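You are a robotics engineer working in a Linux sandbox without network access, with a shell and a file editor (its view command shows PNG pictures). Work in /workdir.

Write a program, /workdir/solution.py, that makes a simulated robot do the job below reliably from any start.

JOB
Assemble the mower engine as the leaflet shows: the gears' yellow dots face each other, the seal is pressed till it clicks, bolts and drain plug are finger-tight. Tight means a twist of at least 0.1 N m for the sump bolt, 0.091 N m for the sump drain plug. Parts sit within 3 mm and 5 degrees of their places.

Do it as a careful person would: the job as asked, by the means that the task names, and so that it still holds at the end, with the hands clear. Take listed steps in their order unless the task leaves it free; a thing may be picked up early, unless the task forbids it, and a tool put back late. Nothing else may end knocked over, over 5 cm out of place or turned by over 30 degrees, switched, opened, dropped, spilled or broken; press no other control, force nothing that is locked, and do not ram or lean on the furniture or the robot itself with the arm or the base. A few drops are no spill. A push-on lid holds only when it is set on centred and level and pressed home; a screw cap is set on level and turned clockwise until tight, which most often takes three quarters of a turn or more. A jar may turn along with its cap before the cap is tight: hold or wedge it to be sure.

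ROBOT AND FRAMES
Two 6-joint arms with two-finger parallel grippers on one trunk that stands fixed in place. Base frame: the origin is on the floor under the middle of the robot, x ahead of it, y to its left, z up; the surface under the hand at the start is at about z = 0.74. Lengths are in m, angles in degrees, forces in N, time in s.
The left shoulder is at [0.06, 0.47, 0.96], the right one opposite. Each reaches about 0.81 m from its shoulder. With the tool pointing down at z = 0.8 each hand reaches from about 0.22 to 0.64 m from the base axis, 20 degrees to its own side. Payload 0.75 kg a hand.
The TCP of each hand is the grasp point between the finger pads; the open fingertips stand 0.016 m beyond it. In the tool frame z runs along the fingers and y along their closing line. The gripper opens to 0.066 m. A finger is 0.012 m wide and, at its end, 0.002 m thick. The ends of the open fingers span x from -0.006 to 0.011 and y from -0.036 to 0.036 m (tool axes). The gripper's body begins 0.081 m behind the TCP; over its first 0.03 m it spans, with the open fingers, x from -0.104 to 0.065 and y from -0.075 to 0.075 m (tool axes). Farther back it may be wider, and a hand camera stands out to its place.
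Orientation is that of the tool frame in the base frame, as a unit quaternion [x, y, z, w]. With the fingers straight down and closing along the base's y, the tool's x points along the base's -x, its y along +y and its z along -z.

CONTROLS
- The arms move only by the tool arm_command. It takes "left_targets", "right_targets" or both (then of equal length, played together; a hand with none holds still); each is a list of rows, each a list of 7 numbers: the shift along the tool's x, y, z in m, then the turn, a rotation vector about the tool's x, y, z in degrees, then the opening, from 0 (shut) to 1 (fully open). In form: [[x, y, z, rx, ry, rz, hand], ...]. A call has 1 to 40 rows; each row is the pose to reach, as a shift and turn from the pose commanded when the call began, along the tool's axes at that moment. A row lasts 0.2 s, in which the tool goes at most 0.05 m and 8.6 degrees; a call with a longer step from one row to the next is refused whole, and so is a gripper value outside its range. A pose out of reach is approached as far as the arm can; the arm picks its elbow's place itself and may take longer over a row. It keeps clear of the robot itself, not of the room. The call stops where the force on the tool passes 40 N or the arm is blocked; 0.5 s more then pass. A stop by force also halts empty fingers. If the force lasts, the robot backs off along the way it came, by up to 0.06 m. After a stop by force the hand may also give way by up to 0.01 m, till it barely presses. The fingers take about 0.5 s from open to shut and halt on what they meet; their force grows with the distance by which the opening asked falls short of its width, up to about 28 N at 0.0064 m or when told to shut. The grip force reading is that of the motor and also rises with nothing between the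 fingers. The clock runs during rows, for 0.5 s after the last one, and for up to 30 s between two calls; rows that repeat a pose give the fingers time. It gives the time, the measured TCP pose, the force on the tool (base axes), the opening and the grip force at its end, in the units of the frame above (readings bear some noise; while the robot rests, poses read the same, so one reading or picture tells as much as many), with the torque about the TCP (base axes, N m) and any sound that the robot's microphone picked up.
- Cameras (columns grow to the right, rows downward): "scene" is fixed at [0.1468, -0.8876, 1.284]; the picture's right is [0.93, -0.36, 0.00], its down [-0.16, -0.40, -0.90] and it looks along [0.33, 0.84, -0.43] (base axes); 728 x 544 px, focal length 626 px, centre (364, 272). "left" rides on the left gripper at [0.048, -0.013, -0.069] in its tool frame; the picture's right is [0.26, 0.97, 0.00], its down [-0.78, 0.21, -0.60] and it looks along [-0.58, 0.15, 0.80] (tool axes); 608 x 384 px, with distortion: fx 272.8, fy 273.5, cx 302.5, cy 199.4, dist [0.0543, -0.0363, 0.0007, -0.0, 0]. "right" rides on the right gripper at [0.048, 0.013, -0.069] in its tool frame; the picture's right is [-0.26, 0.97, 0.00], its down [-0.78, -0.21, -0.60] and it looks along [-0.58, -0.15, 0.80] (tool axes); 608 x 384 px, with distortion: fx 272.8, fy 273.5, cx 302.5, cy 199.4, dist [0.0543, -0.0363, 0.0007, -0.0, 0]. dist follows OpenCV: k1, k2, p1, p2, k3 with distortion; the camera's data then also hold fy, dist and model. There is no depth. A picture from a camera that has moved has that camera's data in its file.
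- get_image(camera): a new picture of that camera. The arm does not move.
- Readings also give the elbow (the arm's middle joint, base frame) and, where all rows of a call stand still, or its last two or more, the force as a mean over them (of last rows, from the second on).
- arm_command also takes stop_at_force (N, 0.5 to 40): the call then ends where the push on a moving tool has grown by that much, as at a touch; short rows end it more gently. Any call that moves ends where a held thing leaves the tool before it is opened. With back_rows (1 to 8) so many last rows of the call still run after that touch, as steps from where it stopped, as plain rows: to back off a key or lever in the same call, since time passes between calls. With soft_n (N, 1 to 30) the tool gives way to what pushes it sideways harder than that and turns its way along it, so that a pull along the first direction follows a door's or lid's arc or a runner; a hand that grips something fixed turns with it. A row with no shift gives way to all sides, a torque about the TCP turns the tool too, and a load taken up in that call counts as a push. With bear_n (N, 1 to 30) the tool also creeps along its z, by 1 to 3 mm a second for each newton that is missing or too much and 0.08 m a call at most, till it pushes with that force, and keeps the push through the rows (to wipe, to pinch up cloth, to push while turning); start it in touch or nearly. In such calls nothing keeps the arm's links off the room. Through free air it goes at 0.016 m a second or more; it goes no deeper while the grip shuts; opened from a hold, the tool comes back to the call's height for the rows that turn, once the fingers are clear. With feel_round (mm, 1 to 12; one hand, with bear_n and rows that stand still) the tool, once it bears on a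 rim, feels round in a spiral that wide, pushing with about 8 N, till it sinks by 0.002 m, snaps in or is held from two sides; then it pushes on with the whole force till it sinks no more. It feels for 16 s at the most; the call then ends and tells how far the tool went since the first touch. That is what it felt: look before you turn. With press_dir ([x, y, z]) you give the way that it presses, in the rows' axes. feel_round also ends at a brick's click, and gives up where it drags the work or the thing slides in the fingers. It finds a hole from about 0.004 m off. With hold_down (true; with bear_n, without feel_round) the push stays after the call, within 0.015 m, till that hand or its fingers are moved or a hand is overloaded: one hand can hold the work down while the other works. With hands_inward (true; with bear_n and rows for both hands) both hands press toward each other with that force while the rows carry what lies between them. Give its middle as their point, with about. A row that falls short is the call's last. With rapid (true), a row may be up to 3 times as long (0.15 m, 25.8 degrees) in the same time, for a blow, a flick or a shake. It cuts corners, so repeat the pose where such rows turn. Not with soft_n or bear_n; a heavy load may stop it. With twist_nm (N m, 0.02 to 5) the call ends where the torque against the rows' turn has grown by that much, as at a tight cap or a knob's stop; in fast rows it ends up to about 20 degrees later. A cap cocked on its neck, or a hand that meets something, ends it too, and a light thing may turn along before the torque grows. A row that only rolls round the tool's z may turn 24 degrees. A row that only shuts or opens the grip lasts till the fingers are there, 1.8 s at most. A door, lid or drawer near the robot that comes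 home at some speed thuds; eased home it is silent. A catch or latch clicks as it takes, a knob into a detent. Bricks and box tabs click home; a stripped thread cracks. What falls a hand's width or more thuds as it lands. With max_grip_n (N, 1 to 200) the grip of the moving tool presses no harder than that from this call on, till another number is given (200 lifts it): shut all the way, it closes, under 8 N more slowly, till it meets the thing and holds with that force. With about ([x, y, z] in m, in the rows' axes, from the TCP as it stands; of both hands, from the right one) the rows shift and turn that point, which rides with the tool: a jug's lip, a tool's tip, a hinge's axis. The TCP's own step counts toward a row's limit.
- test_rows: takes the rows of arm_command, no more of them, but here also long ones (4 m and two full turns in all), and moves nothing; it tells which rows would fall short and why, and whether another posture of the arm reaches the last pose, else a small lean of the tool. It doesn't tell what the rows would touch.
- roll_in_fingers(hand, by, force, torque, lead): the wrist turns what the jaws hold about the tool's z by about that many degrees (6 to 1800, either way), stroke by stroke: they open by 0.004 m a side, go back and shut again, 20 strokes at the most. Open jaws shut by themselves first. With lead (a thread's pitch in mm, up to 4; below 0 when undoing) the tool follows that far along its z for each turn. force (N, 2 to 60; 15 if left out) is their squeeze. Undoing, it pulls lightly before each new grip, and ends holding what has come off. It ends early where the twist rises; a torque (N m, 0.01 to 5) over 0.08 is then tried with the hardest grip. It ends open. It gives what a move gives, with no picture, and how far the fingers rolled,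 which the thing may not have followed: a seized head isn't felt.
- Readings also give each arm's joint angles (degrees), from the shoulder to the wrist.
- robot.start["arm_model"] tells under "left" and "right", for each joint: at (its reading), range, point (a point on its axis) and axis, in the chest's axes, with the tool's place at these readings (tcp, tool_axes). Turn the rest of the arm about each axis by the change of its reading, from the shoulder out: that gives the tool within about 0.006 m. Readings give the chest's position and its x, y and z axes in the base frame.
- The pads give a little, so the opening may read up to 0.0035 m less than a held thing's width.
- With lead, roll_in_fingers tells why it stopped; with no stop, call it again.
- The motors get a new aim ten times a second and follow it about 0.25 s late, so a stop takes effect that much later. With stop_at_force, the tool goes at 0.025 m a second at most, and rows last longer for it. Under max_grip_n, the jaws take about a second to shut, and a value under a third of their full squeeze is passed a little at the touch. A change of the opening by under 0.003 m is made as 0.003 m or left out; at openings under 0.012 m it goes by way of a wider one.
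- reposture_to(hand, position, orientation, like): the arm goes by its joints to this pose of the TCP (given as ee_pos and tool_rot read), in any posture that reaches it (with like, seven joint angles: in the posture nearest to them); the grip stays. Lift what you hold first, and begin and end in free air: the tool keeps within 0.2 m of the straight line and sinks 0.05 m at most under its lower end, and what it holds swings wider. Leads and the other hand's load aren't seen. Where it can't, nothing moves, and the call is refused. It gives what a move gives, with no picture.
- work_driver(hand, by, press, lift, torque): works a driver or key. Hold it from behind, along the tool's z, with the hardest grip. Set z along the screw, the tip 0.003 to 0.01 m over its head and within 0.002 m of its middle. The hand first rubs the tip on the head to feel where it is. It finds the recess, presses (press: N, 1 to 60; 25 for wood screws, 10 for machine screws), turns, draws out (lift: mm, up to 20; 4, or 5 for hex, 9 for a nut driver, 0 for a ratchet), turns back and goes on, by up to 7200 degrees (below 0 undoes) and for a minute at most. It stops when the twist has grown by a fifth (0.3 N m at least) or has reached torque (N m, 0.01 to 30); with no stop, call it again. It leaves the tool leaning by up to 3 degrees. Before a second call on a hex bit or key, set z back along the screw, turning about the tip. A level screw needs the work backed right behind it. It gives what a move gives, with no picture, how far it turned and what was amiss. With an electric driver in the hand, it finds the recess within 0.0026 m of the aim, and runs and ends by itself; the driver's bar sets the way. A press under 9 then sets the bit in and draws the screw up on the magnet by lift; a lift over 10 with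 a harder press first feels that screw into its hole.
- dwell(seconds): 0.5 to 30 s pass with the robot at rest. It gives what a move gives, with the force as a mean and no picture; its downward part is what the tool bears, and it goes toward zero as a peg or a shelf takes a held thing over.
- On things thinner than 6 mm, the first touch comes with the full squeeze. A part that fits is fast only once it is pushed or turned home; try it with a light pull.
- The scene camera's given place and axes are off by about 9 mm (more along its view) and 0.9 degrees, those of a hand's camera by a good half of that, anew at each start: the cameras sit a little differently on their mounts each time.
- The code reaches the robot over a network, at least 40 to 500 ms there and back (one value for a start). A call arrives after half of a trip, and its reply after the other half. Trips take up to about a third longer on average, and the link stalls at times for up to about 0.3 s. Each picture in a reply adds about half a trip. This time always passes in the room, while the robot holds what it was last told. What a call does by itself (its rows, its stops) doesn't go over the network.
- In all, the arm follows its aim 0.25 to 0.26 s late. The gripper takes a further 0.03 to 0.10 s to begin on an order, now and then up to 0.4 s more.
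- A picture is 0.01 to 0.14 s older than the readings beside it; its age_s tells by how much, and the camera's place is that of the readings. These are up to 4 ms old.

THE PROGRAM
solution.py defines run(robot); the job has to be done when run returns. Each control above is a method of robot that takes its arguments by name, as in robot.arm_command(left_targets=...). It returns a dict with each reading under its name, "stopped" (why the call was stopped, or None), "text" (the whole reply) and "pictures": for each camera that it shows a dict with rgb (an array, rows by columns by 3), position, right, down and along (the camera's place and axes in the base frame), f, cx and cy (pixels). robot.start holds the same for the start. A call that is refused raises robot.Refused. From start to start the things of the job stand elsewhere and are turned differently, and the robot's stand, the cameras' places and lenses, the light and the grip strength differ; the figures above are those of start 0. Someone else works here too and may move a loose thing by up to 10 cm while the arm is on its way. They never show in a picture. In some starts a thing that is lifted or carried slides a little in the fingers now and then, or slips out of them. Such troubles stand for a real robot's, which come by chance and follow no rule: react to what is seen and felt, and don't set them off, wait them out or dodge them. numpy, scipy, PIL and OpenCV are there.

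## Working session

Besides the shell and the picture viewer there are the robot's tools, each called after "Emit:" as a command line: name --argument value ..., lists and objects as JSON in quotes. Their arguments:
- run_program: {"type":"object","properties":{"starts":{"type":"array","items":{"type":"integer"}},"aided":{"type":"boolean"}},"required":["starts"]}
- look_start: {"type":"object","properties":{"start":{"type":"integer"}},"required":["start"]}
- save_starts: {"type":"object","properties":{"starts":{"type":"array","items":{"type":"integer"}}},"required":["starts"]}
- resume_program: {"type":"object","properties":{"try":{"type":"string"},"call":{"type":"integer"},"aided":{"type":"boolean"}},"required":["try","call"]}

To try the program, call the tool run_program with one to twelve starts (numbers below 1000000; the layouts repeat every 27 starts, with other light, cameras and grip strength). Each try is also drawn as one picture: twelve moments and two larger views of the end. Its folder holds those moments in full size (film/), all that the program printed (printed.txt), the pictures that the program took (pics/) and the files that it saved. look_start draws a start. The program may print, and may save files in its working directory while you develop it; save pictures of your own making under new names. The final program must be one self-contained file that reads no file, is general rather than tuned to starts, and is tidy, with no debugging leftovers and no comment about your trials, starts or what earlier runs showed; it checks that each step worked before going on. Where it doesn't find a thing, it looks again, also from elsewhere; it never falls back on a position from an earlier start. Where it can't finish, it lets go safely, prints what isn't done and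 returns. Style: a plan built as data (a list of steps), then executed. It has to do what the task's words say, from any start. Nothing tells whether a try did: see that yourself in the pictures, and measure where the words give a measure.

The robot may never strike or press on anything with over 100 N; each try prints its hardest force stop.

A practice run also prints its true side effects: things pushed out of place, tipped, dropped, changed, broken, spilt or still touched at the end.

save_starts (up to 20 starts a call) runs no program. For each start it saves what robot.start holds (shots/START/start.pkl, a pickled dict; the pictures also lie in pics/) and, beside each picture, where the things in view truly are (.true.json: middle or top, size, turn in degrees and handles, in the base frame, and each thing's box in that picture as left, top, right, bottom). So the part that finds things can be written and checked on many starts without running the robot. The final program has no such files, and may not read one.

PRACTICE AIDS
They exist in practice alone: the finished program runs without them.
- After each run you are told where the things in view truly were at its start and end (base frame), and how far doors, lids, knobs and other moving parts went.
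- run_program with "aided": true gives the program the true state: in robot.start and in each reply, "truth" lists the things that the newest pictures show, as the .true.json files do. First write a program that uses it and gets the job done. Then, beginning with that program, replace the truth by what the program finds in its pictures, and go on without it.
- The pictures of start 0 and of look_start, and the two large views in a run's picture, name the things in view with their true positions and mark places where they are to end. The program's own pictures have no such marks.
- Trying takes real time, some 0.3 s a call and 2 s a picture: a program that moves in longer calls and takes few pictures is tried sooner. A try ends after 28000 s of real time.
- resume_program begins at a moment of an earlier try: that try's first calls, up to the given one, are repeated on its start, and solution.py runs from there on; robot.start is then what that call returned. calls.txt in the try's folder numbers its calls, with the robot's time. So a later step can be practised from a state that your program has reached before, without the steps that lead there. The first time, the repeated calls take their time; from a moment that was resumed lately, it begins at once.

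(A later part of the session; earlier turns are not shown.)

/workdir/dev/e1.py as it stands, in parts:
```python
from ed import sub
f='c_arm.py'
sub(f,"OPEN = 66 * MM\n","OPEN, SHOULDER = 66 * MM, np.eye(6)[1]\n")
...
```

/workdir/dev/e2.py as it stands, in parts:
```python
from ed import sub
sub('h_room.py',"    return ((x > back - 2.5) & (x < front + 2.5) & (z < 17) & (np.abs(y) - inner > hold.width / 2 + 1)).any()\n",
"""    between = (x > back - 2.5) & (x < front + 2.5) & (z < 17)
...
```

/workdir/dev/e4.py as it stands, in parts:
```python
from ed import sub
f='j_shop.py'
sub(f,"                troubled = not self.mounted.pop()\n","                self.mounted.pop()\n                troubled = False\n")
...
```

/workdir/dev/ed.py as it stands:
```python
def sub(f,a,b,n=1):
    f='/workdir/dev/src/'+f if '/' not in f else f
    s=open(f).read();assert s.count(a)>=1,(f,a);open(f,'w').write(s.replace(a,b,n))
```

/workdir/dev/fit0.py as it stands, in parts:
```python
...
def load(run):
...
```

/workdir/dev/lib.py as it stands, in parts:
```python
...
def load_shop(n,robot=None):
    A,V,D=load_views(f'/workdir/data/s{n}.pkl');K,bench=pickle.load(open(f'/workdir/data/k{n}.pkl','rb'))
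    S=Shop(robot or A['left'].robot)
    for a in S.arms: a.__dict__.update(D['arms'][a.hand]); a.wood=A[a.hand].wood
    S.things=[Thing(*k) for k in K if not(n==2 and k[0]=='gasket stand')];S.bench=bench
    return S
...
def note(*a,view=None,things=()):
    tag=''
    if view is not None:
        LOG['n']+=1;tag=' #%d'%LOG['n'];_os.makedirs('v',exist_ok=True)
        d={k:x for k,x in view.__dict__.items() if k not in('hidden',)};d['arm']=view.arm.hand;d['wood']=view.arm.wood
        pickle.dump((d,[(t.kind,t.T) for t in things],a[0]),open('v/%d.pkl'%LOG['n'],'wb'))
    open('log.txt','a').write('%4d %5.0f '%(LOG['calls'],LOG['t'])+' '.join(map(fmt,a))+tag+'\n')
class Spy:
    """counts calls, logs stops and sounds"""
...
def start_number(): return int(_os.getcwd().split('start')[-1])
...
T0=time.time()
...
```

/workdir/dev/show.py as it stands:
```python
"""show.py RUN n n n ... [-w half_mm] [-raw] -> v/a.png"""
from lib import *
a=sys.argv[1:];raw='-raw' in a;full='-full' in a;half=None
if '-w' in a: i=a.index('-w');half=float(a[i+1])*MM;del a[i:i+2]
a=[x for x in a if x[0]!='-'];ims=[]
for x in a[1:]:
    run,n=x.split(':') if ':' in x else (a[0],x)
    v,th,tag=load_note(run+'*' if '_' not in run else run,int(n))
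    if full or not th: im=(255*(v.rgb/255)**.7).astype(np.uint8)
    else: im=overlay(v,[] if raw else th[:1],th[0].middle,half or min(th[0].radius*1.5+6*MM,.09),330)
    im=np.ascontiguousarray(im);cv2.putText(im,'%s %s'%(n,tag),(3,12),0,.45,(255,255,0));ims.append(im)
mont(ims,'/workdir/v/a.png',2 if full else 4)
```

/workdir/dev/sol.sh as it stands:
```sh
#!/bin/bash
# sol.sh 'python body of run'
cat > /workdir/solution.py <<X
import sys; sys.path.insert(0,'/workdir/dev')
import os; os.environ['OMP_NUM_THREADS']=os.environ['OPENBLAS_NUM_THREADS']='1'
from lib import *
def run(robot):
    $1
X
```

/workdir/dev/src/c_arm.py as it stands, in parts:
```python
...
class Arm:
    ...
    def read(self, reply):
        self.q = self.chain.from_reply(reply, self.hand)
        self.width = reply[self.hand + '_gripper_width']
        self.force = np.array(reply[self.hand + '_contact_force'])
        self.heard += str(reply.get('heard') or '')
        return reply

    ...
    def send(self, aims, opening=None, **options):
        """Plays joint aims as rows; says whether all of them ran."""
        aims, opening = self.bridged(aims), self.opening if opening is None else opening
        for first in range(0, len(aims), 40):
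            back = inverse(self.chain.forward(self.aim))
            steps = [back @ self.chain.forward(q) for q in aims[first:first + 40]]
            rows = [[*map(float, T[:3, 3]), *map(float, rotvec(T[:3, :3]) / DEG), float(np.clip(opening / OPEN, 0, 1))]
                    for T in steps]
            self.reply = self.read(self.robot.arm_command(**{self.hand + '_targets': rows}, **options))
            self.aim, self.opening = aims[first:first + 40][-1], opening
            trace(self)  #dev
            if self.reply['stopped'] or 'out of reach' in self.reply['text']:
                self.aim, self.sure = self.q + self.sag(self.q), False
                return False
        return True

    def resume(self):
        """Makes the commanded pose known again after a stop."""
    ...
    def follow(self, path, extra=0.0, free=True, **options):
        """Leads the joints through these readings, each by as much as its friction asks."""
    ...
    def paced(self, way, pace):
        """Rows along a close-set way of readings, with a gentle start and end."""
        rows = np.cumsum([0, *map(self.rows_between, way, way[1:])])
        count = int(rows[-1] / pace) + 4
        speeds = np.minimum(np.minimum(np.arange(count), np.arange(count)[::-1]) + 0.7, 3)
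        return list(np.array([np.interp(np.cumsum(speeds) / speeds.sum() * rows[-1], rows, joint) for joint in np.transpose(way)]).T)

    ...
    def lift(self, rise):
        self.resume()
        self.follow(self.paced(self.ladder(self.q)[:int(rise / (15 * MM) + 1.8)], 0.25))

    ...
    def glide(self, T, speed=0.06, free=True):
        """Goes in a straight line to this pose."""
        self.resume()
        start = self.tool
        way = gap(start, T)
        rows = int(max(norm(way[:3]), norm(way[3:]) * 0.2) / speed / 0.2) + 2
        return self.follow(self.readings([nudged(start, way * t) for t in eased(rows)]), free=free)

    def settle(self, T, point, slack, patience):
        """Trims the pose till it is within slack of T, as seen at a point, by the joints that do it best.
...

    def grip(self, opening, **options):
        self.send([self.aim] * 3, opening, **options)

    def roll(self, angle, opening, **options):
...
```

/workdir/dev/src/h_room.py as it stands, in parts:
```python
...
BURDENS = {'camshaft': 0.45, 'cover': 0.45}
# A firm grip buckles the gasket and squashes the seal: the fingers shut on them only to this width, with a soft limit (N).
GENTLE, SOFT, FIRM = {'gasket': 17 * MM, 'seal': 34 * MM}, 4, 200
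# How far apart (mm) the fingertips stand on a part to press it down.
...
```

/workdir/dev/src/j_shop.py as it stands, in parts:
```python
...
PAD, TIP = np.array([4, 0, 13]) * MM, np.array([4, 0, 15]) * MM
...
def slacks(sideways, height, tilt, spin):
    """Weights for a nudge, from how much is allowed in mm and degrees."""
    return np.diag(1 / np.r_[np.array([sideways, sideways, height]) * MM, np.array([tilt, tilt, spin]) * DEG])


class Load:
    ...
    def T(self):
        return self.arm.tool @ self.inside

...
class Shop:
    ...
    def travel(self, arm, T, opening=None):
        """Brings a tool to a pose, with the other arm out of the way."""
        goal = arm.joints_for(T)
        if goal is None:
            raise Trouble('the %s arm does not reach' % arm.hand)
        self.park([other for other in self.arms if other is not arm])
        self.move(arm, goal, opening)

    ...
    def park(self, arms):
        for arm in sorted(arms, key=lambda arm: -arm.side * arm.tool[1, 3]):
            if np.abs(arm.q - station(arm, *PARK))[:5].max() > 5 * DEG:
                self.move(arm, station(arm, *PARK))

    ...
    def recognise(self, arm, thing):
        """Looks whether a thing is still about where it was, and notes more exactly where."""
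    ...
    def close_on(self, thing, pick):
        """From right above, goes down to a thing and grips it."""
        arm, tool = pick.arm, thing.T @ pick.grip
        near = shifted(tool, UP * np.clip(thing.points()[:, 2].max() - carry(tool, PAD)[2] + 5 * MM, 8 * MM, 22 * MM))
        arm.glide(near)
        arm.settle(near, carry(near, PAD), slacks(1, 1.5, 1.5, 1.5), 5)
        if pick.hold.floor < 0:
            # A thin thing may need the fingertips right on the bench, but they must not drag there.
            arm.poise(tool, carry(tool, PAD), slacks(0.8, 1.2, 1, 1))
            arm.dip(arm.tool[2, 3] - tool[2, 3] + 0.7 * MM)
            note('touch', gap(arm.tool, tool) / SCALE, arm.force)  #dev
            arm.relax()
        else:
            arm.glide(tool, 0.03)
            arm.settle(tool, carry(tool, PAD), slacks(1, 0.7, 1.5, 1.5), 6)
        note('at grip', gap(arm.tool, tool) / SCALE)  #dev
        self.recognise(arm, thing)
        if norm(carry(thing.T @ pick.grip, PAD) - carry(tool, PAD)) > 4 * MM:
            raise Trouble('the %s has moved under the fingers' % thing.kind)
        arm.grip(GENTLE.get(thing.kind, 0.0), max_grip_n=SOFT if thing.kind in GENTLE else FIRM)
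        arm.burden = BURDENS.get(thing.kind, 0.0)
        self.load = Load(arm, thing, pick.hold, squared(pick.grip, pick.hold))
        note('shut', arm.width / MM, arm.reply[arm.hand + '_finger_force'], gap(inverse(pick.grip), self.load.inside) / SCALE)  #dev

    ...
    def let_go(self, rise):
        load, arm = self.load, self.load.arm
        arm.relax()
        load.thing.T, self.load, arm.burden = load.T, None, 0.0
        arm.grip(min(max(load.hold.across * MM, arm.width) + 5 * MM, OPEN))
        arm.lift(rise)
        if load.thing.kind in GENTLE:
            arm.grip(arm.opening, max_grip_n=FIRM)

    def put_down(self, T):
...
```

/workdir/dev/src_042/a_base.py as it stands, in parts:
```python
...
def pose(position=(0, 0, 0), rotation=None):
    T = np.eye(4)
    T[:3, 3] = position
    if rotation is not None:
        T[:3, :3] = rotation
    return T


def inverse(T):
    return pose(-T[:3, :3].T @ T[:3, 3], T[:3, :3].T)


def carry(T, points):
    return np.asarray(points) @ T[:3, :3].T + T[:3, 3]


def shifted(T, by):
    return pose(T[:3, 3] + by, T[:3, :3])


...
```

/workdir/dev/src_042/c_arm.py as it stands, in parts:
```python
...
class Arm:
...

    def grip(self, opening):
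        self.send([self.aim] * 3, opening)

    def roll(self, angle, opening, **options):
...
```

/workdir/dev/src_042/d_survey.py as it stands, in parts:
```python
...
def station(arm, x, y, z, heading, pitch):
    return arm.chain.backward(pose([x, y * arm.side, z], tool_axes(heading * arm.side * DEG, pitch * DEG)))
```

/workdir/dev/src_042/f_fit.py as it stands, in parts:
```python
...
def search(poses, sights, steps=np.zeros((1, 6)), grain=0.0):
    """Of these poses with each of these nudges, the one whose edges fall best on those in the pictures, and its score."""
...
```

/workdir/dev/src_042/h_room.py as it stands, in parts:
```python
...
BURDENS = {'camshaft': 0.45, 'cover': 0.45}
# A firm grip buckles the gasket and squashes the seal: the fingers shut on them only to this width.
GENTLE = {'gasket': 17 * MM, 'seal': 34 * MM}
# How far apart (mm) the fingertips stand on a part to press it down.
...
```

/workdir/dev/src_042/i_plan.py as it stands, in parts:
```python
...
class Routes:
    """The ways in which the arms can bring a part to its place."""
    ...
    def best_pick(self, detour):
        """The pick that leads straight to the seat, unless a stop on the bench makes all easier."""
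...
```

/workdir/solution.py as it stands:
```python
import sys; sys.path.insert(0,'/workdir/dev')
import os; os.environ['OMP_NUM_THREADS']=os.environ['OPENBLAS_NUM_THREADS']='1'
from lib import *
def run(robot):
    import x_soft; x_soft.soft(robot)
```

```bash
cd /workdir; for n in 0 1 2 3 5 6; do echo "-- $n"; grep "shut\|stop\|STOP" runs/043_start$n/log.txt | sed 's/\[.*//; s/^ *[0-9]* *[0-9]* //; s/stopped in row//; s/; the comm.*//; s/(the read.*//' | cut -c1-70 | tr '\n' '|'; echo; done
```

```text
-- 0
shut 34.20 0.10 |STOPPED  1 (right hand): the force on the tool changed by as much as w|after stop 34.20 0.50|STOPPED  1 (right hand): the force on the tool changed by as much as w|after stop 34.20 0.70|shut empty 0.00 14.90|shut 17.60 1.40 |STOPPED  3 (left hand): the force on the tool changed by as much as wa|after stop 17.60 1.40|STOPPED  3 (left hand): the force on the tool changed by as much as wa|after stop 17.60 1.50|shut empty 0.00 21.90|
-- 1
shut 32.60 1.00 |STOPPED  3 (left hand): the force on the tool changed by as much as wa|after stop 32.60 1.20|STOPPED  2 (left hand): the force on the tool changed by as much as wa|after stop 32.60 1.60|shut empty 0.00 19.30|STOPPED  3 (left hand): the held thing left the tool|shut 16.60 29.80 |STOPPED  2 (left hand): the force on the tool changed by as much as wa|after stop 16.60 30.10|STOPPED  2 (left hand): the force on the tool changed by as much as wa|after stop 16.60 30.00|shut empty 0.00 23.60|
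-- 2
shut 32.80 1.20 |STOPPED  2 (right hand): the force on the tool changed by as much as w|after stop 32.50 1.40|STOPPED  2 (right hand): the force on the tool changed by as much as w|after stop 32.50 1.40|shut empty 0.00 21.40|shut 17.90 4.40 |STOPPED  2 (left hand): the force on the tool changed by as much as wa|after stop 17.90 4.30|STOPPED  3 (left hand): the force on the tool changed by as much as wa|after stop 17.90 3.10|shut empty 0.00 25.90|
-- 3
shut 32.50 1.50 |STOPPED  3 (right hand): the force on the tool changed by as much as w|after stop 32.50 0.90|STOPPED  2 (right hand): the force on the tool changed by as much as w|after stop 32.50 0.70|shut empty 0.00 16.50|shut 17.40 4.30 |STOPPED  3 (left hand): the force on the tool changed by as much as wa|after stop 17.40 4.70|STOPPED  3 (left hand): the force on the tool changed by as much as wa|after stop 17.40 4.50|shut empty 0.00 23.60|
-- 5
shut 33.50 2.30 |STOPPED  2 (right hand): the force on the tool changed by as much as w|after stop 33.50 0.80|STOPPED  2 (right hand): the force on the tool changed by as much as w|after stop 33.20 0.90|shut empty 0.00 17.40|shut 17.30 4.50 |STOPPED  2 (left hand): the force on the tool changed by as much as wa|after stop 17.30 4.80|STOPPED  2 (left hand): the force on the tool changed by as much as wa|after stop 17.30 4.50|shut empty 0.00 23.20|
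-- 6
shut 32.50 0.80 |STOPPED  1 (right hand): the force on the tool changed by as much as w|after stop 32.50 1.20|STOPPED  2 (right hand): the force on the tool changed by as much as w|after stop 32.50 1.00|shut empty 0.00 21.90|shut 18.10 0.10 |STOPPED  3 (left hand): the force on the tool changed by as much as wa|after stop 18.10 0.10|STOPPED  2 (left hand): the force on the tool changed by as much as wa|after stop 18.10 0.00|shut empty 0.00 25.50|
```

```bash
cd /workdir/dev
python - <<'E'
from ed import sub
sub('j_shop.py',''', max_grip_n=SOFT if thing.kind in GENTLE else FIRM)''',''')''')
sub('j_shop.py','''        if load.thing.kind in GENTLE:
            arm.grip(arm.opening, max_grip_n=FIRM)
''','')
sub('h_room.py','''to this width, with a soft limit (N).
GENTLE, SOFT, FIRM = {'gasket': 17 * MM, 'seal': 34 * MM}, 4, 200''','''to this width.
GENTLE = {'gasket': 17 * MM, 'seal': 34 * MM}''')
sub('c_arm.py','''    def grip(self, opening, **options):
        self.send([self.aim] * 3, opening, **options)
''','''    def grip(self, opening):
        self.send([self.aim] * 3, opening)
''')
E
cat > x_soft.py <<'E'
from lib import *
import lib
def soft(robot):
    n=start_number();S=load_shop(n,Spy(robot));rng=np.random.default_rng(n)
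    for a in S.arms: a.resume(); a.follow(a.paced(np.linspace(a.q,station(a,*PARK),20),1.)+[station(a,*PARK)])
    step=PLAN[8];t=[t for t in S.things if t.kind==step.kind][0];T0=t.T.copy()
    p=Routes(S,step,t).best_pick(3);a=p.arm;S.travel(a,shifted(t.T@p.grip,UP*HOVER),.031);S.recognise(a,t)
    for j in range(45):
        m=j%3;tool=t.T@p.grip;d=rng.uniform(-1,1,3)*[1.5,1.5,1]*MM
        back=(T0[:3,3]-t.T[:3,3])@tool[:3,1];d[1]=abs(d[1])*np.sign(back)
        tool=tool@pose(d);a.glide(tool,.03);a.settle(tool,carry(tool,PAD),slacks(1,1,1,1),2);S.recognise(a,t)
        off=(inverse(t.T@p.grip)@a.tool)[:3,3]/MM
        if m==0: ok=a.send([a.aim]*3,.017)
        elif m==1: ok=a.send([a.aim],.017)
        else: a.send([a.aim],.0205);ok=a.send([a.aim],.017)
        f=a.reply[a.hand+'_finger_force'];w=a.width/MM;a.resume()
        ok2=a.glide(shifted(a.tool,UP*4*MM),.03);f2=a.reply[a.hand+'_finger_force'];a.glide(shifted(tool,-UP*0*MM),.03)
        note('trial',m,off,ok,w,f,ok2,f2);a.grip(.031);S.recognise(a,t)
    a.lift(HOVER);S.park(S.arms)
E
./sol.sh 'import x_soft; x_soft.soft(robot)'
```

```text
(no output)
```

Emit:
run_program --starts '[1,3,5]' --aided true

```text
start 1: the program ran to its end; ended at 414 s after 385 calls; force stops 0; side effects: en gasket broken; picture: runs/044_start1/film.png
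truly, at the start (base frame, m): timing gear middle [0.268, -0.02, 0.747], turned 146.0 degrees; camshaft middle [0.479, -0.296, 0.783], turned -35.0 degrees; governor gear middle [0.266, -0.188, 0.749], turned 84.0 degrees; governor sleeve middle [0.324, -0.109, 0.749], turned 46.0 degrees; thrust washer middle [0.394, -0.019, 0.741], turned 170.0 degrees; ball bearing middle [0.285, -0.327, 0.746], turned -164.0 degrees; dowel pin middle [0.655, -0.212, 0.75], turned -88.0 degrees; dowel pin middle [0.268, 0.037, 0.75], turned -26.0 degrees; sump gasket middle [0.347, 0.395, 0.755], turned -71.0 degrees; sump cover middle [0.592, 0.433, 0.76], turned 168.0 degrees; drive pulley middle [0.365, -0.357, 0.751], turned -158.0 degrees; oil seal middle [0.258, 0.113, 0.744], turned -28.0 degrees; sump drain plug middle [0.483, -0.041, 0.75], turned -172.0 degrees; sump bolt middle [0.537, -0.012, 0.747], turned -143.0 degrees; sump bolt middle [0.502, 0.209, 0.747], turned -70.0 degrees; sump bolt middle [0.552, 0.061, 0.747], turned 61.0 degrees
truly, at the end (base frame, m): timing gear middle [0.268, -0.02, 0.747], turned 146.0 degrees; camshaft middle [0.479, -0.296, 0.783], turned -35.0 degrees; governor gear middle [0.266, -0.188, 0.749], turned 84.0 degrees; governor sleeve middle [0.324, -0.109, 0.749], turned 46.0 degrees; thrust washer middle [0.394, -0.019, 0.741], turned 170.0 degrees; ball bearing middle [0.285, -0.327, 0.746], turned -164.0 degrees; dowel pin middle [0.655, -0.212, 0.75], turned -88.0 degrees; dowel pin middle [0.268, 0.037, 0.75], turned -26.0 degrees; sump gasket middle [0.351, 0.395, 0.755], turned -72.0 degrees; sump cover middle [0.592, 0.433, 0.76], turned 168.0 degrees; drive pulley middle [0.365, -0.357, 0.751], turned -158.0 degrees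; oil seal middle [0.258, 0.113, 0.744], turned -28.0 degrees; sump drain plug middle [0.483, -0.041, 0.75], turned -172.0 degrees; sump bolt middle [0.537, -0.012, 0.747], turned -143.0 degrees; sump bolt middle [0.552, 0.061, 0.747], turned 61.0 degrees; sump bolt middle [0.584, 0.125, 0.747], turned -57.0 degrees

start 3: the program ran to its end; ended at 395 s after 374 calls; force stops 0; side effects: en gasket broken; picture: runs/044_start3/film.png
truly, at the start (base frame, m): timing gear middle [0.431, -0.2, 0.747], turned -153.0 degrees; camshaft middle [0.643, -0.378, 0.778], turned 62.0 degrees; governor gear middle [0.609, -0.122, 0.749], turned 91.0 degrees; governor sleeve middle [0.516, -0.434, 0.749], turned 118.0 degrees; thrust washer middle [0.43, -0.125, 0.741], turned -10.0 degrees; ball bearing middle [0.534, 0.173, 0.746], turned -38.0 degrees; dowel pin middle [0.559, -0.444, 0.75], turned 126.0 degrees; dowel pin middle [0.401, -0.267, 0.75], turned -92.0 degrees; sump gasket middle [0.377, 0.305, 0.755], turned -84.0 degrees; sump cover middle [0.664, 0.33, 0.76], turned -114.0 degrees; drive pulley middle [0.327, -0.439, 0.751], turned 175.0 degrees; oil seal middle [0.317, -0.353, 0.744], turned -114.0 degrees; sump drain plug middle [0.337, -0.234, 0.75], turned 18.0 degrees; sump bolt middle [0.427, -0.329, 0.746], turned -43.0 degrees; sump bolt middle [0.452, 0.155, 0.746], turned -86.0 degrees; sump bolt middle [0.357, -0.162, 0.747], turned -169.0 degrees
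truly, at the end (base frame, m): timing gear middle [0.431, -0.2, 0.747], turned -153.0 degrees; camshaft middle [0.643, -0.378, 0.778], turned 62.0 degrees; governor gear middle [0.609, -0.122, 0.749], turned 91.0 degrees; governor sleeve middle [0.516, -0.434, 0.749], turned 118.0 degrees; thrust washer middle [0.43, -0.125, 0.741], turned -10.0 degrees; dowel pin middle [0.559, -0.444, 0.75], turned 126.0 degrees; dowel pin middle [0.401, -0.267, 0.75], turned -92.0 degrees; sump gasket middle [0.372, 0.313, 0.755], turned -65.0 degrees; sump cover middle [0.664, 0.33, 0.76], turned -114.0 degrees; drive pulley middle [0.327, -0.439, 0.751], turned 175.0 degrees; oil seal middle [0.317, -0.353, 0.744], turned -114.0 degrees; sump drain plug middle [0.337, -0.234, 0.75], turned 18.0 degrees; sump bolt middle [0.427, -0.329, 0.746], turned -43.0 degrees; sump bolt middle [0.357, -0.162, 0.747], turned -169.0 degrees; washer rest middle [0.435, -0.385, 0.746], turned -90.0 degrees; gasket rest middle [0.378, 0.3, 0.747], turned -84.0 degrees

start 5: the program ran to its end; ended at 327 s after 381 calls; force stops 0; side effects: en gasket broken; picture: runs/044_start5/film.png
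truly, at the start (base frame, m): timing gear middle [0.601, -0.142, 0.747], turned 157.0 degrees; camshaft middle [0.554, -0.473, 0.778], turned -76.0 degrees; governor gear middle [0.366, -0.385, 0.749], turned 124.0 degrees; governor sleeve middle [0.312, -0.197, 0.749], turned 48.0 degrees; thrust washer middle [0.361, -0.204, 0.741], turned -53.0 degrees; ball bearing middle [0.326, -0.277, 0.746], turned -65.0 degrees; dowel pin middle [0.531, -0.162, 0.75], turned -13.0 degrees; dowel pin middle [0.451, -0.397, 0.754], turned 94.0 degrees; sump gasket middle [0.414, 0.235, 0.755], turned -125.0 degrees; sump cover middle [0.678, 0.283, 0.76], turned 149.0 degrees; drive pulley middle [0.453, -0.511, 0.751], turned -22.0 degrees; oil seal middle [0.674, -0.373, 0.744], turned 150.0 degrees; sump drain plug middle [0.654, -0.406, 0.75], turned 56.0 degrees; sump bolt middle [0.345, -0.137, 0.746], turned 154.0 degrees; sump bolt middle [0.316, 0.055, 0.747], turned -68.0 degrees; sump bolt middle [0.442, -0.22, 0.747], turned -92.0 degrees
truly, at the end (base frame, m): timing gear middle [0.601, -0.142, 0.747], turned 157.0 degrees; camshaft middle [0.554, -0.473, 0.778], turned -76.0 degrees; governor gear middle [0.366, -0.385, 0.749], turned 124.0 degrees; governor sleeve middle [0.312, -0.197, 0.749], turned 48.0 degrees; thrust washer middle [0.361, -0.204, 0.741], turned -53.0 degrees; ball bearing middle [0.326, -0.277, 0.746], turned -65.0 degrees; dowel pin middle [0.531, -0.162, 0.75], turned -13.0 degrees; dowel pin middle [0.451, -0.397, 0.754], turned 94.0 degrees; sump gasket middle [0.419, 0.234, 0.755], turned -112.0 degrees; sump cover middle [0.678, 0.283, 0.76], turned 149.0 degrees; drive pulley middle [0.453, -0.511, 0.751], turned -22.0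 degrees; oil seal middle [0.674, -0.373, 0.744], turned 150.0 degrees; sump drain plug middle [0.654, -0.406, 0.75], turned 56.0 degrees; sump bolt middle [0.345, -0.137, 0.746], turned 154.0 degrees; sump bolt middle [0.316, 0.055, 0.747], turned -68.0 degrees; sump bolt middle [0.442, -0.22, 0.747], turned -92.0 degrees
```

```bash
cd /workdir; for m in 0 1 2; do echo "m=$m"; for n in 1 3 5; do grep "trial $m" runs/044_start$n/log.txt | sed 's/.*trial . //; s/True/T/g; s/False/F!/g' | awk '{printf "%s/%s/%s%s/%s ", $5,$6,($4=="T"?"":"STOP"),($7=="T"?"":"STOP2"),$8}' | sed 's/0\//\//g'; echo; done; done; grep -h "trial.*False" runs/044_start*/log.txt
```

```text
m=0
16.6/29.7/STOP/29.70 16.6/29.6/STOP/30.00 17.5/2.9//2.70 17.5/2.6//3.10 16.6/30.0/STOP/30.00 17.5/3.3//2.20 17.5/2.9//3.10 17.5/2.6//2.40 16.6/29.9/STOP/30.30 16.6/29.5/STOP/29.90 17.5/2.5//3.00 17.5/2.9//3.10 17.5/3.0//3.40 17.5/2.4//3.10 17.5/3.1//2.80 
18.0/3.9//4.50 18.0/3.8//3.90 18.0/4.8//4.50 18.0/4.0//4.00 18.0/4.8//4.50 18.0/4.1//4.60 18.0/3.6//3.30 18.0/4.0//4.40 18.0/4.1//3.90 18.0/3.7//3.90 18.0/3.4//3.50 18.0/2.9//3.40 18.0/3.8//3.30 18.0/3.7//4.10 18.0/4.2//4.70 
18.1/3.4//3.50 18.1/3.7//3.50 18.1/3.4//3.50 18.1/3.5//3.70 18.1/3.1//3.40 18.1/3.0//3.20 17.8/3.7//3.90 17.8/5.1//4.00 18.1/2.6//2.90 18.1/3.8//3.80 18.1/3.3//3.30 18.1/3.1//3.30 18.1/3.5//3.80 18.1/3.7//3.10 18.1/3.4//3.80 
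m=1
17.5/2.7//2.80 17.5/3.3//3.10 17.5/3.0//2.50 17.5/3.2//3.10 17.5/2.9//3.00 16.6/29.7/STOP/29.90 17.5/2.8//3.20 17.5/3.4//3.00 17.5/3.3//3.10 17.5/3.1//2.40 16.6/29.6/STOP/30.00 16.6/30.6/STOP/29.90 16.6/29.6/STOP/30.00 17.5/3.3//2.80 17.5/2.7//3.40 
18.0/3.5//3.10 18.0/4.3//4.30 18.0/3.7//3.50 17.4/2.9/STOP2/32.70 18.0/4.1//4.40 18.0/3.6//4.30 18.0/4.3//3.90 18.0/3.9//4.10 18.0/3.3//3.00 18.0/3.5//4.00 18.0/3.8//3.40 18.0/3.6//3.60 18.0/3.9//4.40 18.0/4.1//4.50 18.0/3.6//3.20 
18.1/3.1//2.50 18.1/3.5//2.80 18.1/3.2//3.20 18.1/2.8//2.90 18.1/3.5//3.80 18.1/3.0//2.90 18.1/3.4//3.90 18.1/3.0//3.30 18.1/3.8//3.70 17.8/4.2//4.10 18.1/2.6//3.30 18.1/3.0//3.20 17.8/4.2//3.80 18.1/3.0//3.50 18.1/3.7//2.70 
m=2
17.5/2.9//2.70 17.5/2.9//3.10 17.5/3.9//3.20 17.5/2.4//3.10 17.5/2.6//2.80 17.5/2.8//2.30 16.6/29.4/STOP/29.80 17.5/3.3//2.90 17.5/2.9//3.40 17.5/3.0//2.70 17.5/2.8//2.50 17.5/2.8//3.00 17.5/3.3//2.70 17.5/3.2//2.80 17.5/2.8//2.60 
18.0/4.0//3.90 18.0/3.7//4.30 17.7/3.9//3.90 18.0/4.0//4.20 18.0/3.1//4.00 18.0/4.1//4.40 18.0/3.5//3.50 18.0/4.2//3.90 18.0/3.8//4.20 17.7/12.9//4.40 18.0/4.3//3.50 17.7/3.7//4.10 18.0/4.6//3.80 18.0/3.8//3.90 18.0/3.4//3.50 
18.1/3.3//4.00 18.1/3.3//3.00 18.1/3.7//3.80 17.8/3.9//3.70 18.1/3.9//3.40 18.1/3.9//3.60 18.1/3.6//3.00 18.1/3.0//2.80 18.1/3.2//3.00 18.1/3.4//3.50 18.1/3.5//3.40 18.1/3.3//3.10 18.1/3.8//3.50 18.1/3.0//3.10 18.1/3.7//3.10 
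  14    23 trial 0 [-0.3 -1.9 -1.5] False 16.60 29.70 True 29.70
  41    51 trial 0 [-1.9 -0.6 0.3] False 16.60 29.60 True 30.00
 116   128 trial 0 [-1.3 0.2 0.3] False 16.60 30.00 True 30.00
 149   162 trial 1 [-1.3 0.7 1.5] False 16.60 29.70 True 29.90
 185   200 trial 2 [-0.3 1.6 0.3] False 16.60 29.40 True 29.80
 219   237 trial 0 [2.6 0.1 -0.0] False 16.60 29.90 True 30.30
 242   261 trial 0 [-0.4 -0.8 -0.0] False 16.60 29.50 True 29.90
 275   296 trial 1 [-0.5 1.0 0.1] False 16.60 29.60 True 30.00
 298   321 trial 1 [1.8 -0.7 0.7] False 16.60 30.60 True 29.90
 324   349 trial 1 [-1.3 -0.4 0.9] False 16.60 29.60 True 30.00
  92   102 trial 1 [-0.8 -2.6 0.6] True 17.40 2.90 False 32.70
```

```bash
cd /workdir/dev; ls ../runs/044_start5 | head -20; cat ../runs/044_start5/printed.txt | head -5; grep -h "HEARD" ../runs/044_start*/log.txt | head -3; OMP_NUM_THREADS=1 python show.py 044_start1 2 3 044_start5:2 044_start5:90 -full; grep "trial" ../runs/044_start5/log.txt | awk '{print $5,$6,$7}' | tr '\n' ' '; python - <<'E'
import json,glob
for f in sorted(glob.glob('/workdir/runs/044_start1/pics/*.true.json'))[-1:]:
    print(f,[e for e in (lambda t:t if isinstance(t,list) else t['things'])(json.load(open(f))) if 'gasket' in e['name']])
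E
ls ../runs/044_start1/pics | tail -3
```

```text
calls.txt
film
film.png
log.txt
pics
printed.txt
solution.py
texts.txt
trace.txt
v
[1.5 0.2 -0.5] [0.6 -1.9 -0.3] [-0.6 0.8 -0.7] [3.0 -1.0 -0.3] [1.1 0.4 0.7] [1.0 -1.0 0.2] [0.1 0.6 0.4] [-0.3 -1.9 -0.8] [0.7 -1.6 -0.6] [1.9 -2.4 -1.4] [1.2 0.4 -0.3] [0.4 0.5 -0.4] [0.6 -1.0 0.1] [1.9 -1.2 0.7] [-0.0 -2.0 0.5] [0.3 -1.0 -1.1] [-0.6 1.0 -0.7] [1.0 -0.7 0.8] [0.1 1.1 -0.2] [-0.3 -0.8 0.4] [0.9 -1.1 0.3] [0.5 0.2 -0.4] [0.8 -0.1 -0.1] [-0.4 -0.5 1.1] [-0.6 -0.0 0.6] [2.2 1.0 0.5] [1.1 -1.0 1.1] [2.1 -0.4 0.6] [0.5 0.7 -0.3] [0.4 0.1 -0.3] [0.3 -2.1 0.6] [0.6 0.5 -0.6] [0.4 0.4 0.1] [0.0 -1.8 0.8] [0.2 -1.0 -0.8] [0.9 -0.4 -1.1] [1.5 0.2 -0.6] [-0.8 2.0 -0.6] [0.5 -2.1 0.5] [0.1 -0.7 0.6] [1.2 -1.1 -0.0] [0.4 -0.3 0.3] [1.3 -1.1 1.0] [-0.9 0.3 -0.6] [0.5 -0.4 -0.5] 420_left.png
426_left.json
426_left.png
```

View /workdir/v/a.png

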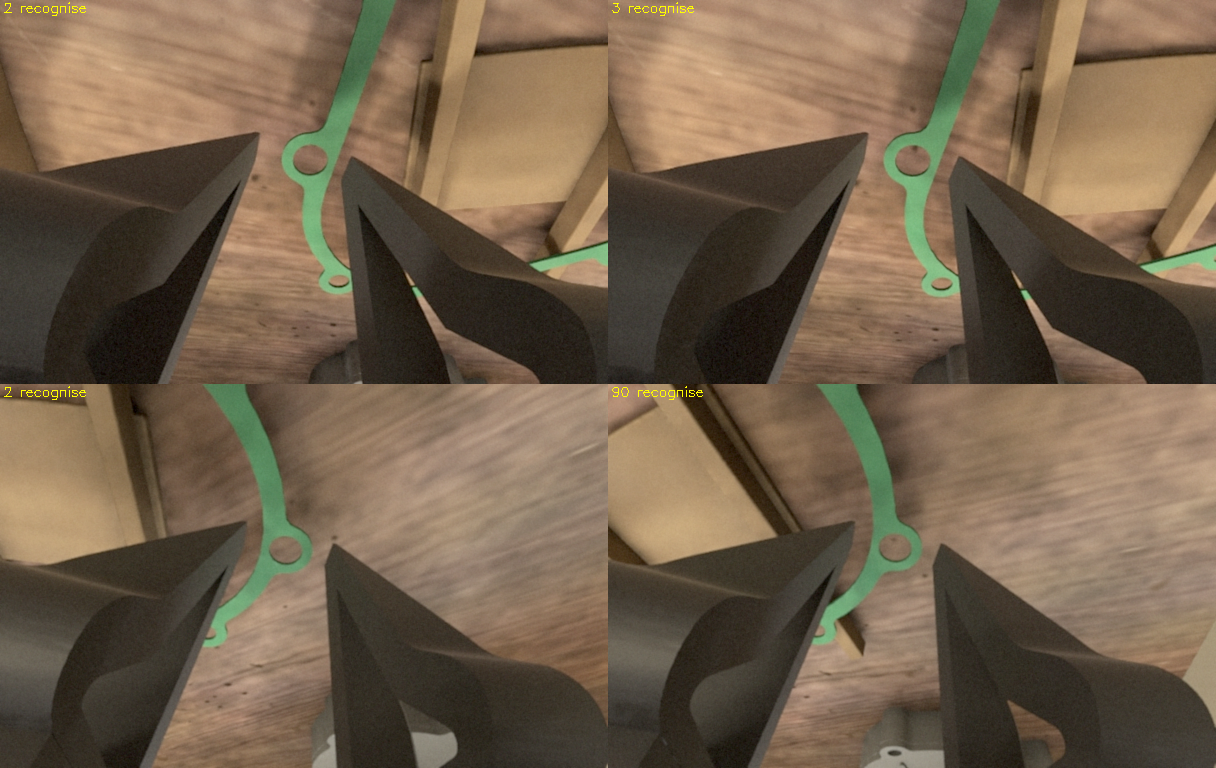

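```bash
cd /workdir/dev; grep "trial" ../runs/044_start5/log.txt | awk '$9<18||$10>4.4{print $1,$4,$5,$6,$7,$9,$10,$12}'; ./sol.sh 'pass'
```

```text
101 2 [0.4 0.5 -0.4] 17.80 3.90 3.70
158 0 [0.1 1.1 -0.2] 17.80 3.70 3.90
183 0 [0.5 0.2 -0.4] 17.80 5.10 4.00
243 1 [0.5 0.7 -0.3] 17.80 4.20 4.10
319 1 [-0.8 2.0 -0.6] 17.80 4.20 3.80
```

Emit:
resume_program --try "044_start5" --call 176 --aided true

```text
start 5: the program ran to its end; ended at 154 s after 0 calls; force stops 0; side effects: en gasket broken; picture: runs/045_start5/film.png
truly, at the start (base frame, m): timing gear middle [0.601, -0.142, 0.747], turned 157.0 degrees; camshaft middle [0.554, -0.473, 0.778], turned -76.0 degrees; governor gear middle [0.366, -0.385, 0.749], turned 124.0 degrees; governor sleeve middle [0.312, -0.197, 0.749], turned 48.0 degrees; thrust washer middle [0.361, -0.204, 0.741], turned -53.0 degrees; ball bearing middle [0.326, -0.277, 0.746], turned -65.0 degrees; dowel pin middle [0.531, -0.162, 0.75], turned -13.0 degrees; dowel pin middle [0.451, -0.397, 0.754], turned 94.0 degrees; sump gasket middle [0.414, 0.235, 0.755], turned -125.0 degrees; sump cover middle [0.678, 0.283, 0.76], turned 149.0 degrees; drive pulley middle [0.453, -0.511, 0.751], turned -22.0 degrees; oil seal middle [0.674, -0.373, 0.744], turned 150.0 degrees; sump drain plug middle [0.654, -0.406, 0.75], turned 56.0 degrees; sump bolt middle [0.345, -0.137, 0.746], turned 154.0 degrees; sump bolt middle [0.316, 0.055, 0.747], turned -68.0 degrees; sump bolt middle [0.442, -0.22, 0.747], turned -92.0 degrees
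truly, at the end (base frame, m): timing gear middle [0.601, -0.142, 0.747], turned 157.0 degrees; camshaft middle [0.554, -0.473, 0.778], turned -76.0 degrees; governor gear middle [0.366, -0.385, 0.749], turned 124.0 degrees; governor sleeve middle [0.312, -0.197, 0.749], turned 48.0 degrees; thrust washer middle [0.361, -0.204, 0.741], turned -53.0 degrees; ball bearing middle [0.326, -0.277, 0.746], turned -65.0 degrees; dowel pin middle [0.531, -0.162, 0.75], turned -13.0 degrees; dowel pin middle [0.451, -0.397, 0.754], turned 94.0 degrees; sump gasket middle [0.416, 0.232, 0.755], turned -121.0 degrees; sump cover middle [0.678, 0.283, 0.76], turned 149.0 degrees; drive pulley middle [0.453, -0.511, 0.751], turned -22.0 degrees; oil seal middle [0.674, -0.373, 0.744], turned 150.0 degrees; sump drain plug middle [0.654, -0.406, 0.75], turned 56.0 degrees; sump bolt middle [0.345, -0.137, 0.746], turned 154.0 degrees; sump bolt middle [0.316, 0.055, 0.747], turned -68.0 degrees; sump bolt middle [0.442, -0.22, 0.747], turned -92.0 degrees
```

Emit:
resume_program --try "044_start5" --call 94 --aided true

```text
start 5: the program ran to its end; ended at 85 s after 0 calls; force stops 0; side effects: none; picture: runs/046_start5/film.png
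truly, at the start (base frame, m): timing gear middle [0.601, -0.142, 0.747], turned 157.0 degrees; camshaft middle [0.554, -0.473, 0.778], turned -76.0 degrees; governor gear middle [0.366, -0.385, 0.749], turned 124.0 degrees; governor sleeve middle [0.312, -0.197, 0.749], turned 48.0 degrees; thrust washer middle [0.361, -0.204, 0.741], turned -53.0 degrees; ball bearing middle [0.326, -0.277, 0.746], turned -65.0 degrees; dowel pin middle [0.531, -0.162, 0.75], turned -13.0 degrees; dowel pin middle [0.451, -0.397, 0.754], turned 94.0 degrees; sump gasket middle [0.414, 0.235, 0.755], turned -125.0 degrees; sump cover middle [0.678, 0.283, 0.76], turned 149.0 degrees; drive pulley middle [0.453, -0.511, 0.751], turned -22.0 degrees; oil seal middle [0.674, -0.373, 0.744], turned 150.0 degrees; sump drain plug middle [0.654, -0.406, 0.75], turned 56.0 degrees; sump bolt middle [0.345, -0.137, 0.746], turned 154.0 degrees; sump bolt middle [0.316, 0.055, 0.747], turned -68.0 degrees; sump bolt middle [0.442, -0.22, 0.747], turned -92.0 degrees
truly, at the end (base frame, m): timing gear middle [0.601, -0.142, 0.747], turned 157.0 degrees; camshaft middle [0.554, -0.473, 0.778], turned -76.0 degrees; governor gear middle [0.366, -0.385, 0.749], turned 124.0 degrees; governor sleeve middle [0.312, -0.197, 0.749], turned 48.0 degrees; thrust washer middle [0.361, -0.204, 0.741], turned -53.0 degrees; ball bearing middle [0.326, -0.277, 0.746], turned -65.0 degrees; dowel pin middle [0.531, -0.162, 0.75], turned -13.0 degrees; dowel pin middle [0.451, -0.397, 0.754], turned 94.0 degrees; sump gasket middle [0.415, 0.236, 0.755], turned -124.0 degrees; sump cover middle [0.678, 0.283, 0.76], turned 149.0 degrees; drive pulley middle [0.453, -0.511, 0.751], turned -22.0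 degrees; oil seal middle [0.674, -0.373, 0.744], turned 150.0 degrees; sump drain plug middle [0.654, -0.406, 0.75], turned 56.0 degrees; sump bolt middle [0.345, -0.137, 0.746], turned 154.0 degrees; sump bolt middle [0.316, 0.055, 0.747], turned -68.0 degrees; sump bolt middle [0.442, -0.22, 0.747], turned -92.0 degrees
```

Emit:
resume_program --try "044_start5" --call 150 --aided true

```text
start 5: the program ran to its end; ended at 131 s after 0 calls; force stops 0; side effects: en gasket broken; en gasket is still touched; picture: runs/047_start5/film.png
truly, at the start (base frame, m): timing gear middle [0.601, -0.142, 0.747], turned 157.0 degrees; camshaft middle [0.554, -0.473, 0.778], turned -76.0 degrees; governor gear middle [0.366, -0.385, 0.749], turned 124.0 degrees; governor sleeve middle [0.312, -0.197, 0.749], turned 48.0 degrees; thrust washer middle [0.361, -0.204, 0.741], turned -53.0 degrees; ball bearing middle [0.326, -0.277, 0.746], turned -65.0 degrees; dowel pin middle [0.531, -0.162, 0.75], turned -13.0 degrees; dowel pin middle [0.451, -0.397, 0.754], turned 94.0 degrees; sump gasket middle [0.414, 0.235, 0.755], turned -125.0 degrees; sump cover middle [0.678, 0.283, 0.76], turned 149.0 degrees; drive pulley middle [0.453, -0.511, 0.751], turned -22.0 degrees; oil seal middle [0.674, -0.373, 0.744], turned 150.0 degrees; sump drain plug middle [0.654, -0.406, 0.75], turned 56.0 degrees; sump bolt middle [0.345, -0.137, 0.746], turned 154.0 degrees; sump bolt middle [0.316, 0.055, 0.747], turned -68.0 degrees; sump bolt middle [0.442, -0.22, 0.747], turned -92.0 degrees
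truly, at the end (base frame, m): timing gear middle [0.601, -0.142, 0.747], turned 157.0 degrees; camshaft middle [0.554, -0.473, 0.778], turned -76.0 degrees; governor gear middle [0.366, -0.385, 0.749], turned 124.0 degrees; governor sleeve middle [0.312, -0.197, 0.749], turned 48.0 degrees; thrust washer middle [0.361, -0.204, 0.741], turned -53.0 degrees; ball bearing middle [0.326, -0.277, 0.746], turned -65.0 degrees; dowel pin middle [0.531, -0.162, 0.75], turned -13.0 degrees; dowel pin middle [0.451, -0.397, 0.754], turned 94.0 degrees; sump gasket middle [0.415, 0.234, 0.756], turned -122.0 degrees; sump cover middle [0.678, 0.283, 0.76], turned 149.0 degrees; drive pulley middle [0.453, -0.511, 0.751], turned -22.0 degrees; oil seal middle [0.674, -0.373, 0.744], turned 150.0 degrees; sump drain plug middle [0.654, -0.406, 0.75], turned 56.0 degrees; sump bolt middle [0.345, -0.137, 0.746], turned 154.0 degrees; sump bolt middle [0.316, 0.055, 0.747], turned -68.0 degrees; sump bolt middle [0.442, -0.22, 0.747], turned -92.0 degrees
```

```bash
cd /workdir; grep -n "left_gripper_width\|left_finger_force\|left_contact\|stopped\|^---\|^t:" runs/044_start5/texts.txt | cut -d: -f2- | tr '\n' ' ' | sed 's/ *--- /\n/g; s/left_gripper_width://g; s/left_finger_force://g; s/left_contact_force://g; s/arm_command//' | grep -v get_image | awk '$1>=96&&$1<=176 && $(NF-1)<0.03' | cut -c1-100
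```

```text
98 arm_command t: 88.2  [-0.6, 0.3, -0.7]  0.02  0.0
99 arm_command t: 89.4  [1.3, -1.3, 0.2]  0.0178  3.9
100 arm_command t: 90.4  [2.0, -0.1, -2.6]  0.0178  3.7
101 arm_command t: 91.4  [-1.3, 0.3, 1.3]  0.0181  5.0
107 arm_command t: 96.0  [-1.0, 0.4, 0.3]  0.0181  3.1
108 arm_command t: 97.0  [4.0, -2.2, -4.1]  0.0181  3.4
109 arm_command t: 98.0  [-1.2, 0.8, 1.3]  0.0181  3.3
115 arm_command t: 102.5  [2.7, -0.6, -0.1]  0.0181  3.5
116 arm_command t: 103.5  [3.9, -1.9, -3.2]  0.0181  3.8
117 arm_command t: 104.5  [-3.7, 1.0, 2.1]  0.0181  3.3
123 arm_command t: 108.8  [0.2, 0.1, -0.1]  0.02  0.0
124 arm_command t: 109.6  [-1.1, 0.9, 0.9]  0.0181  3.9
125 arm_command t: 110.6  [3.7, -0.6, -2.3]  0.0181  3.4
126 arm_command t: 111.6  [-4.1, 1.0, 2.8]  0.0181  2.7
132 arm_command t: 116.3  [0.7, -0.4, 1.7]  0.0181  3.0
133 arm_command t: 117.3  [4.8, -1.0, -3.1]  0.0181  3.2
134 arm_command t: 118.3  [-1.6, 0.2, 2.1]  0.0181  3.9
140 arm_command t: 122.7  [2.3, -0.9, 0.7]  0.0181  3.0
141 arm_command t: 123.7  [3.9, -1.0, -4.1]  0.0181  2.9
142 arm_command t: 124.7  [0.7, -0.3, 1.7]  0.0181  2.8
147 arm_command t: 128.1  [2.9, -0.9, -1.0]  0.0211  0.0
148 arm_command t: 129.4  [-0.7, -0.1, 0.3]  0.0181  3.9
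149 arm_command t: 130.4  [3.0, -1.2, -3.1]  0.0181  3.6
150 arm_command t: 131.4  [-3.5, 1.6, 1.2]  0.0181  3.3
156 arm_command t: 136.9  [3.8, -1.4, 0.3]  0.0178  3.7
157 arm_command t: 137.9  [4.3, -1.6, -3.9]  0.0178  3.9
158 arm_command t: 138.9  [-0.8, 0.0, 1.7]  0.0178  4.2
164 arm_command t: 143.3  [-1.7, 1.9, -0.7]  0.0181  3.4
165 arm_command t: 144.2  [3.5, -1.2, -3.4]  0.0181  3.9
166 arm_command t: 145.2  [0.4, -0.2, 1.8]  0.0181  3.0
172 arm_command t: 149.6  [-1.0, 0.5, -1.4]  0.0211  0.0
173 arm_command t: 150.9  [0.8, -1.1, -0.2]  0.0181  3.6
174 arm_command t: 151.9  [4.5, -2.2, -3.2]  0.0181  3.0
175 arm_command t: 152.9  [-4.1, 1.1, 0.8]  0.0181  3.3
```

```bash
cd /workdir; for n in 1 3 5; do grep -n "left_gripper_width\|left_finger_force\|^---" runs/044_start$n/texts.txt | cut -d: -f2- | tr '\n' ' ' | sed 's/ *--- /\n/g; s/left_gripper_width://g; s/left_finger_force://g; s/arm_command//' | grep -v "get_image\|repost" | awk '$2>0.019&&$2<0.04&&$2!=p{c[$2]++} {p=$2} END{for(k in c) printf "%s:%d ",k,c[k]; print ""}'; done; grep -h "shut 1[5-9]\." runs/0{35,40,41,42,43}_start*/log.txt | awk '{printf "%s/%s ",$4,$5}'; grep -h "measure gasket" runs/043_start[06]/log.txt; grep -n "gasket" dev/src/e_shapes.py; sed -n '/^def gasket/,/^$/p' dev/src/e_shapes.py
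```

```text
16.90/33.30 18.00/3.60 17.90/3.30 15.60/32.80 17.70/3.90 17.90/3.40 17.80/4.70 16.60/29.80 17.90/3.00 18.00/3.60 17.90/3.20 18.10/3.20 18.00/3.70 17.60/1.40 16.60/29.80 17.90/4.40 17.40/4.30 17.30/4.50 18.10/0.10   45    61 measure gasket [0.3 -0.1 -0.4 -0.3 -0.5 -0.1] 0.92 17.60 #7
  51    69 measure gasket [0.1 -0.1 -0.2 0.0 0.1 -0.0] 0.93 17.60 #8
  47    81 measure gasket [1.9 0.1 9.3 2.1 9.3 1.5] 0.54 18.10 #7
  53    91 measure gasket [10.2 -1.9 17.8 6.5 3.7 -0.1] 0.59 18.10 #8
194:def gasket():
249:        'leaflet': leaflet(), 'rack': rack(), 'gasket stand': stand(170, 64, 13.3, 55), 'washer stand': stand(28.5, 26, 11, 28.5),
250:        'crankcase': crankcase(), 'gasket': gasket(), 'cover': cover(), 'camshaft': camshaft(), 'governor gear': governor(),
def gasket():
    shape = flange(0, 1.8, True)
    for at in DOWELS_AT + BOLTS_AT:
        shape.bore(5.6 if at in DOWELS_AT else 4.8, at, 1.8)
    return shape.done()
```

```bash
cd /workdir; cat > /tmp/g.py <<'E'
import re,sys,collections
for n in (1,3,5):
    t=open(f'/workdir/runs/044_start{n}/texts.txt').read().split('--- ')[1:];p=None;C=collections.Counter()
    for c in t:
        m=re.search(r'left_gripper_width: (\S+)\s+left_finger_force: (\S+)',c)
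        if m:
            w=float(m[1])*1000
            if p is not None and abs(w-p)>1 and w>19: C[('up' if w>p else 'dn',round(w,1))]+=1
            p=w
    print(n,sorted(C.items()))
E
python /tmp/g.py; sed -n '/^def flange/,/^$/p;/^def belt/,/^$/p' dev/src/e_shapes.py; grep -n "^WALL\|^DOWELS_AT\|^BOLTS_AT" dev/src/e_shapes.py
```

```text
1 [(('dn', 20.4), 10), (('dn', 20.6), 5), (('dn', 31.0), 1), (('up', 30.5), 27), (('up', 30.7), 12), (('up', 31.4), 6)]
3 [(('dn', 20.0), 4), (('dn', 20.9), 11), (('dn', 31.0), 1), (('up', 30.7), 1), (('up', 31.0), 44)]
5 [(('dn', 20.0), 4), (('dn', 20.8), 2), (('dn', 21.1), 9), (('dn', 31.1), 1), (('up', 30.8), 4), (('up', 31.1), 41)]
def belt(wheels, grown):
    """The outline of a belt round circles (x, y, radius), grown outward."""
    points = np.vstack([circle(r + grown, (x, y), 120) for x, y, r in wheels]).astype(np.float32)
    return cv2.convexHull(points)[:, 0].astype(float)

def flange(z0, z1, hollow, shown='top'):
    shape = Shape(165 if z0 else 112).prism(belt(WALL, 3.35), z0, z1, shown)
    for at in DOWELS_AT + BOLTS_AT:
        shape.prism(circle(9.5, at, 60), z0, z1, shown)
    return shape.cut(belt(WALL, -3.35), z1) if hollow else shape

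169:DOWELS_AT = [(6.8, 59.1), (-4.2, -99.8)]
170:BOLTS_AT = [(-46.1, 37.45), (60.8, -92.35), (52.85, 27.5), (-56.8, -79.15)]
171:WALL = [(0, 0, 55), (*CAM_AT, 49), (*GOVERNOR_AT, 32.5)]
```

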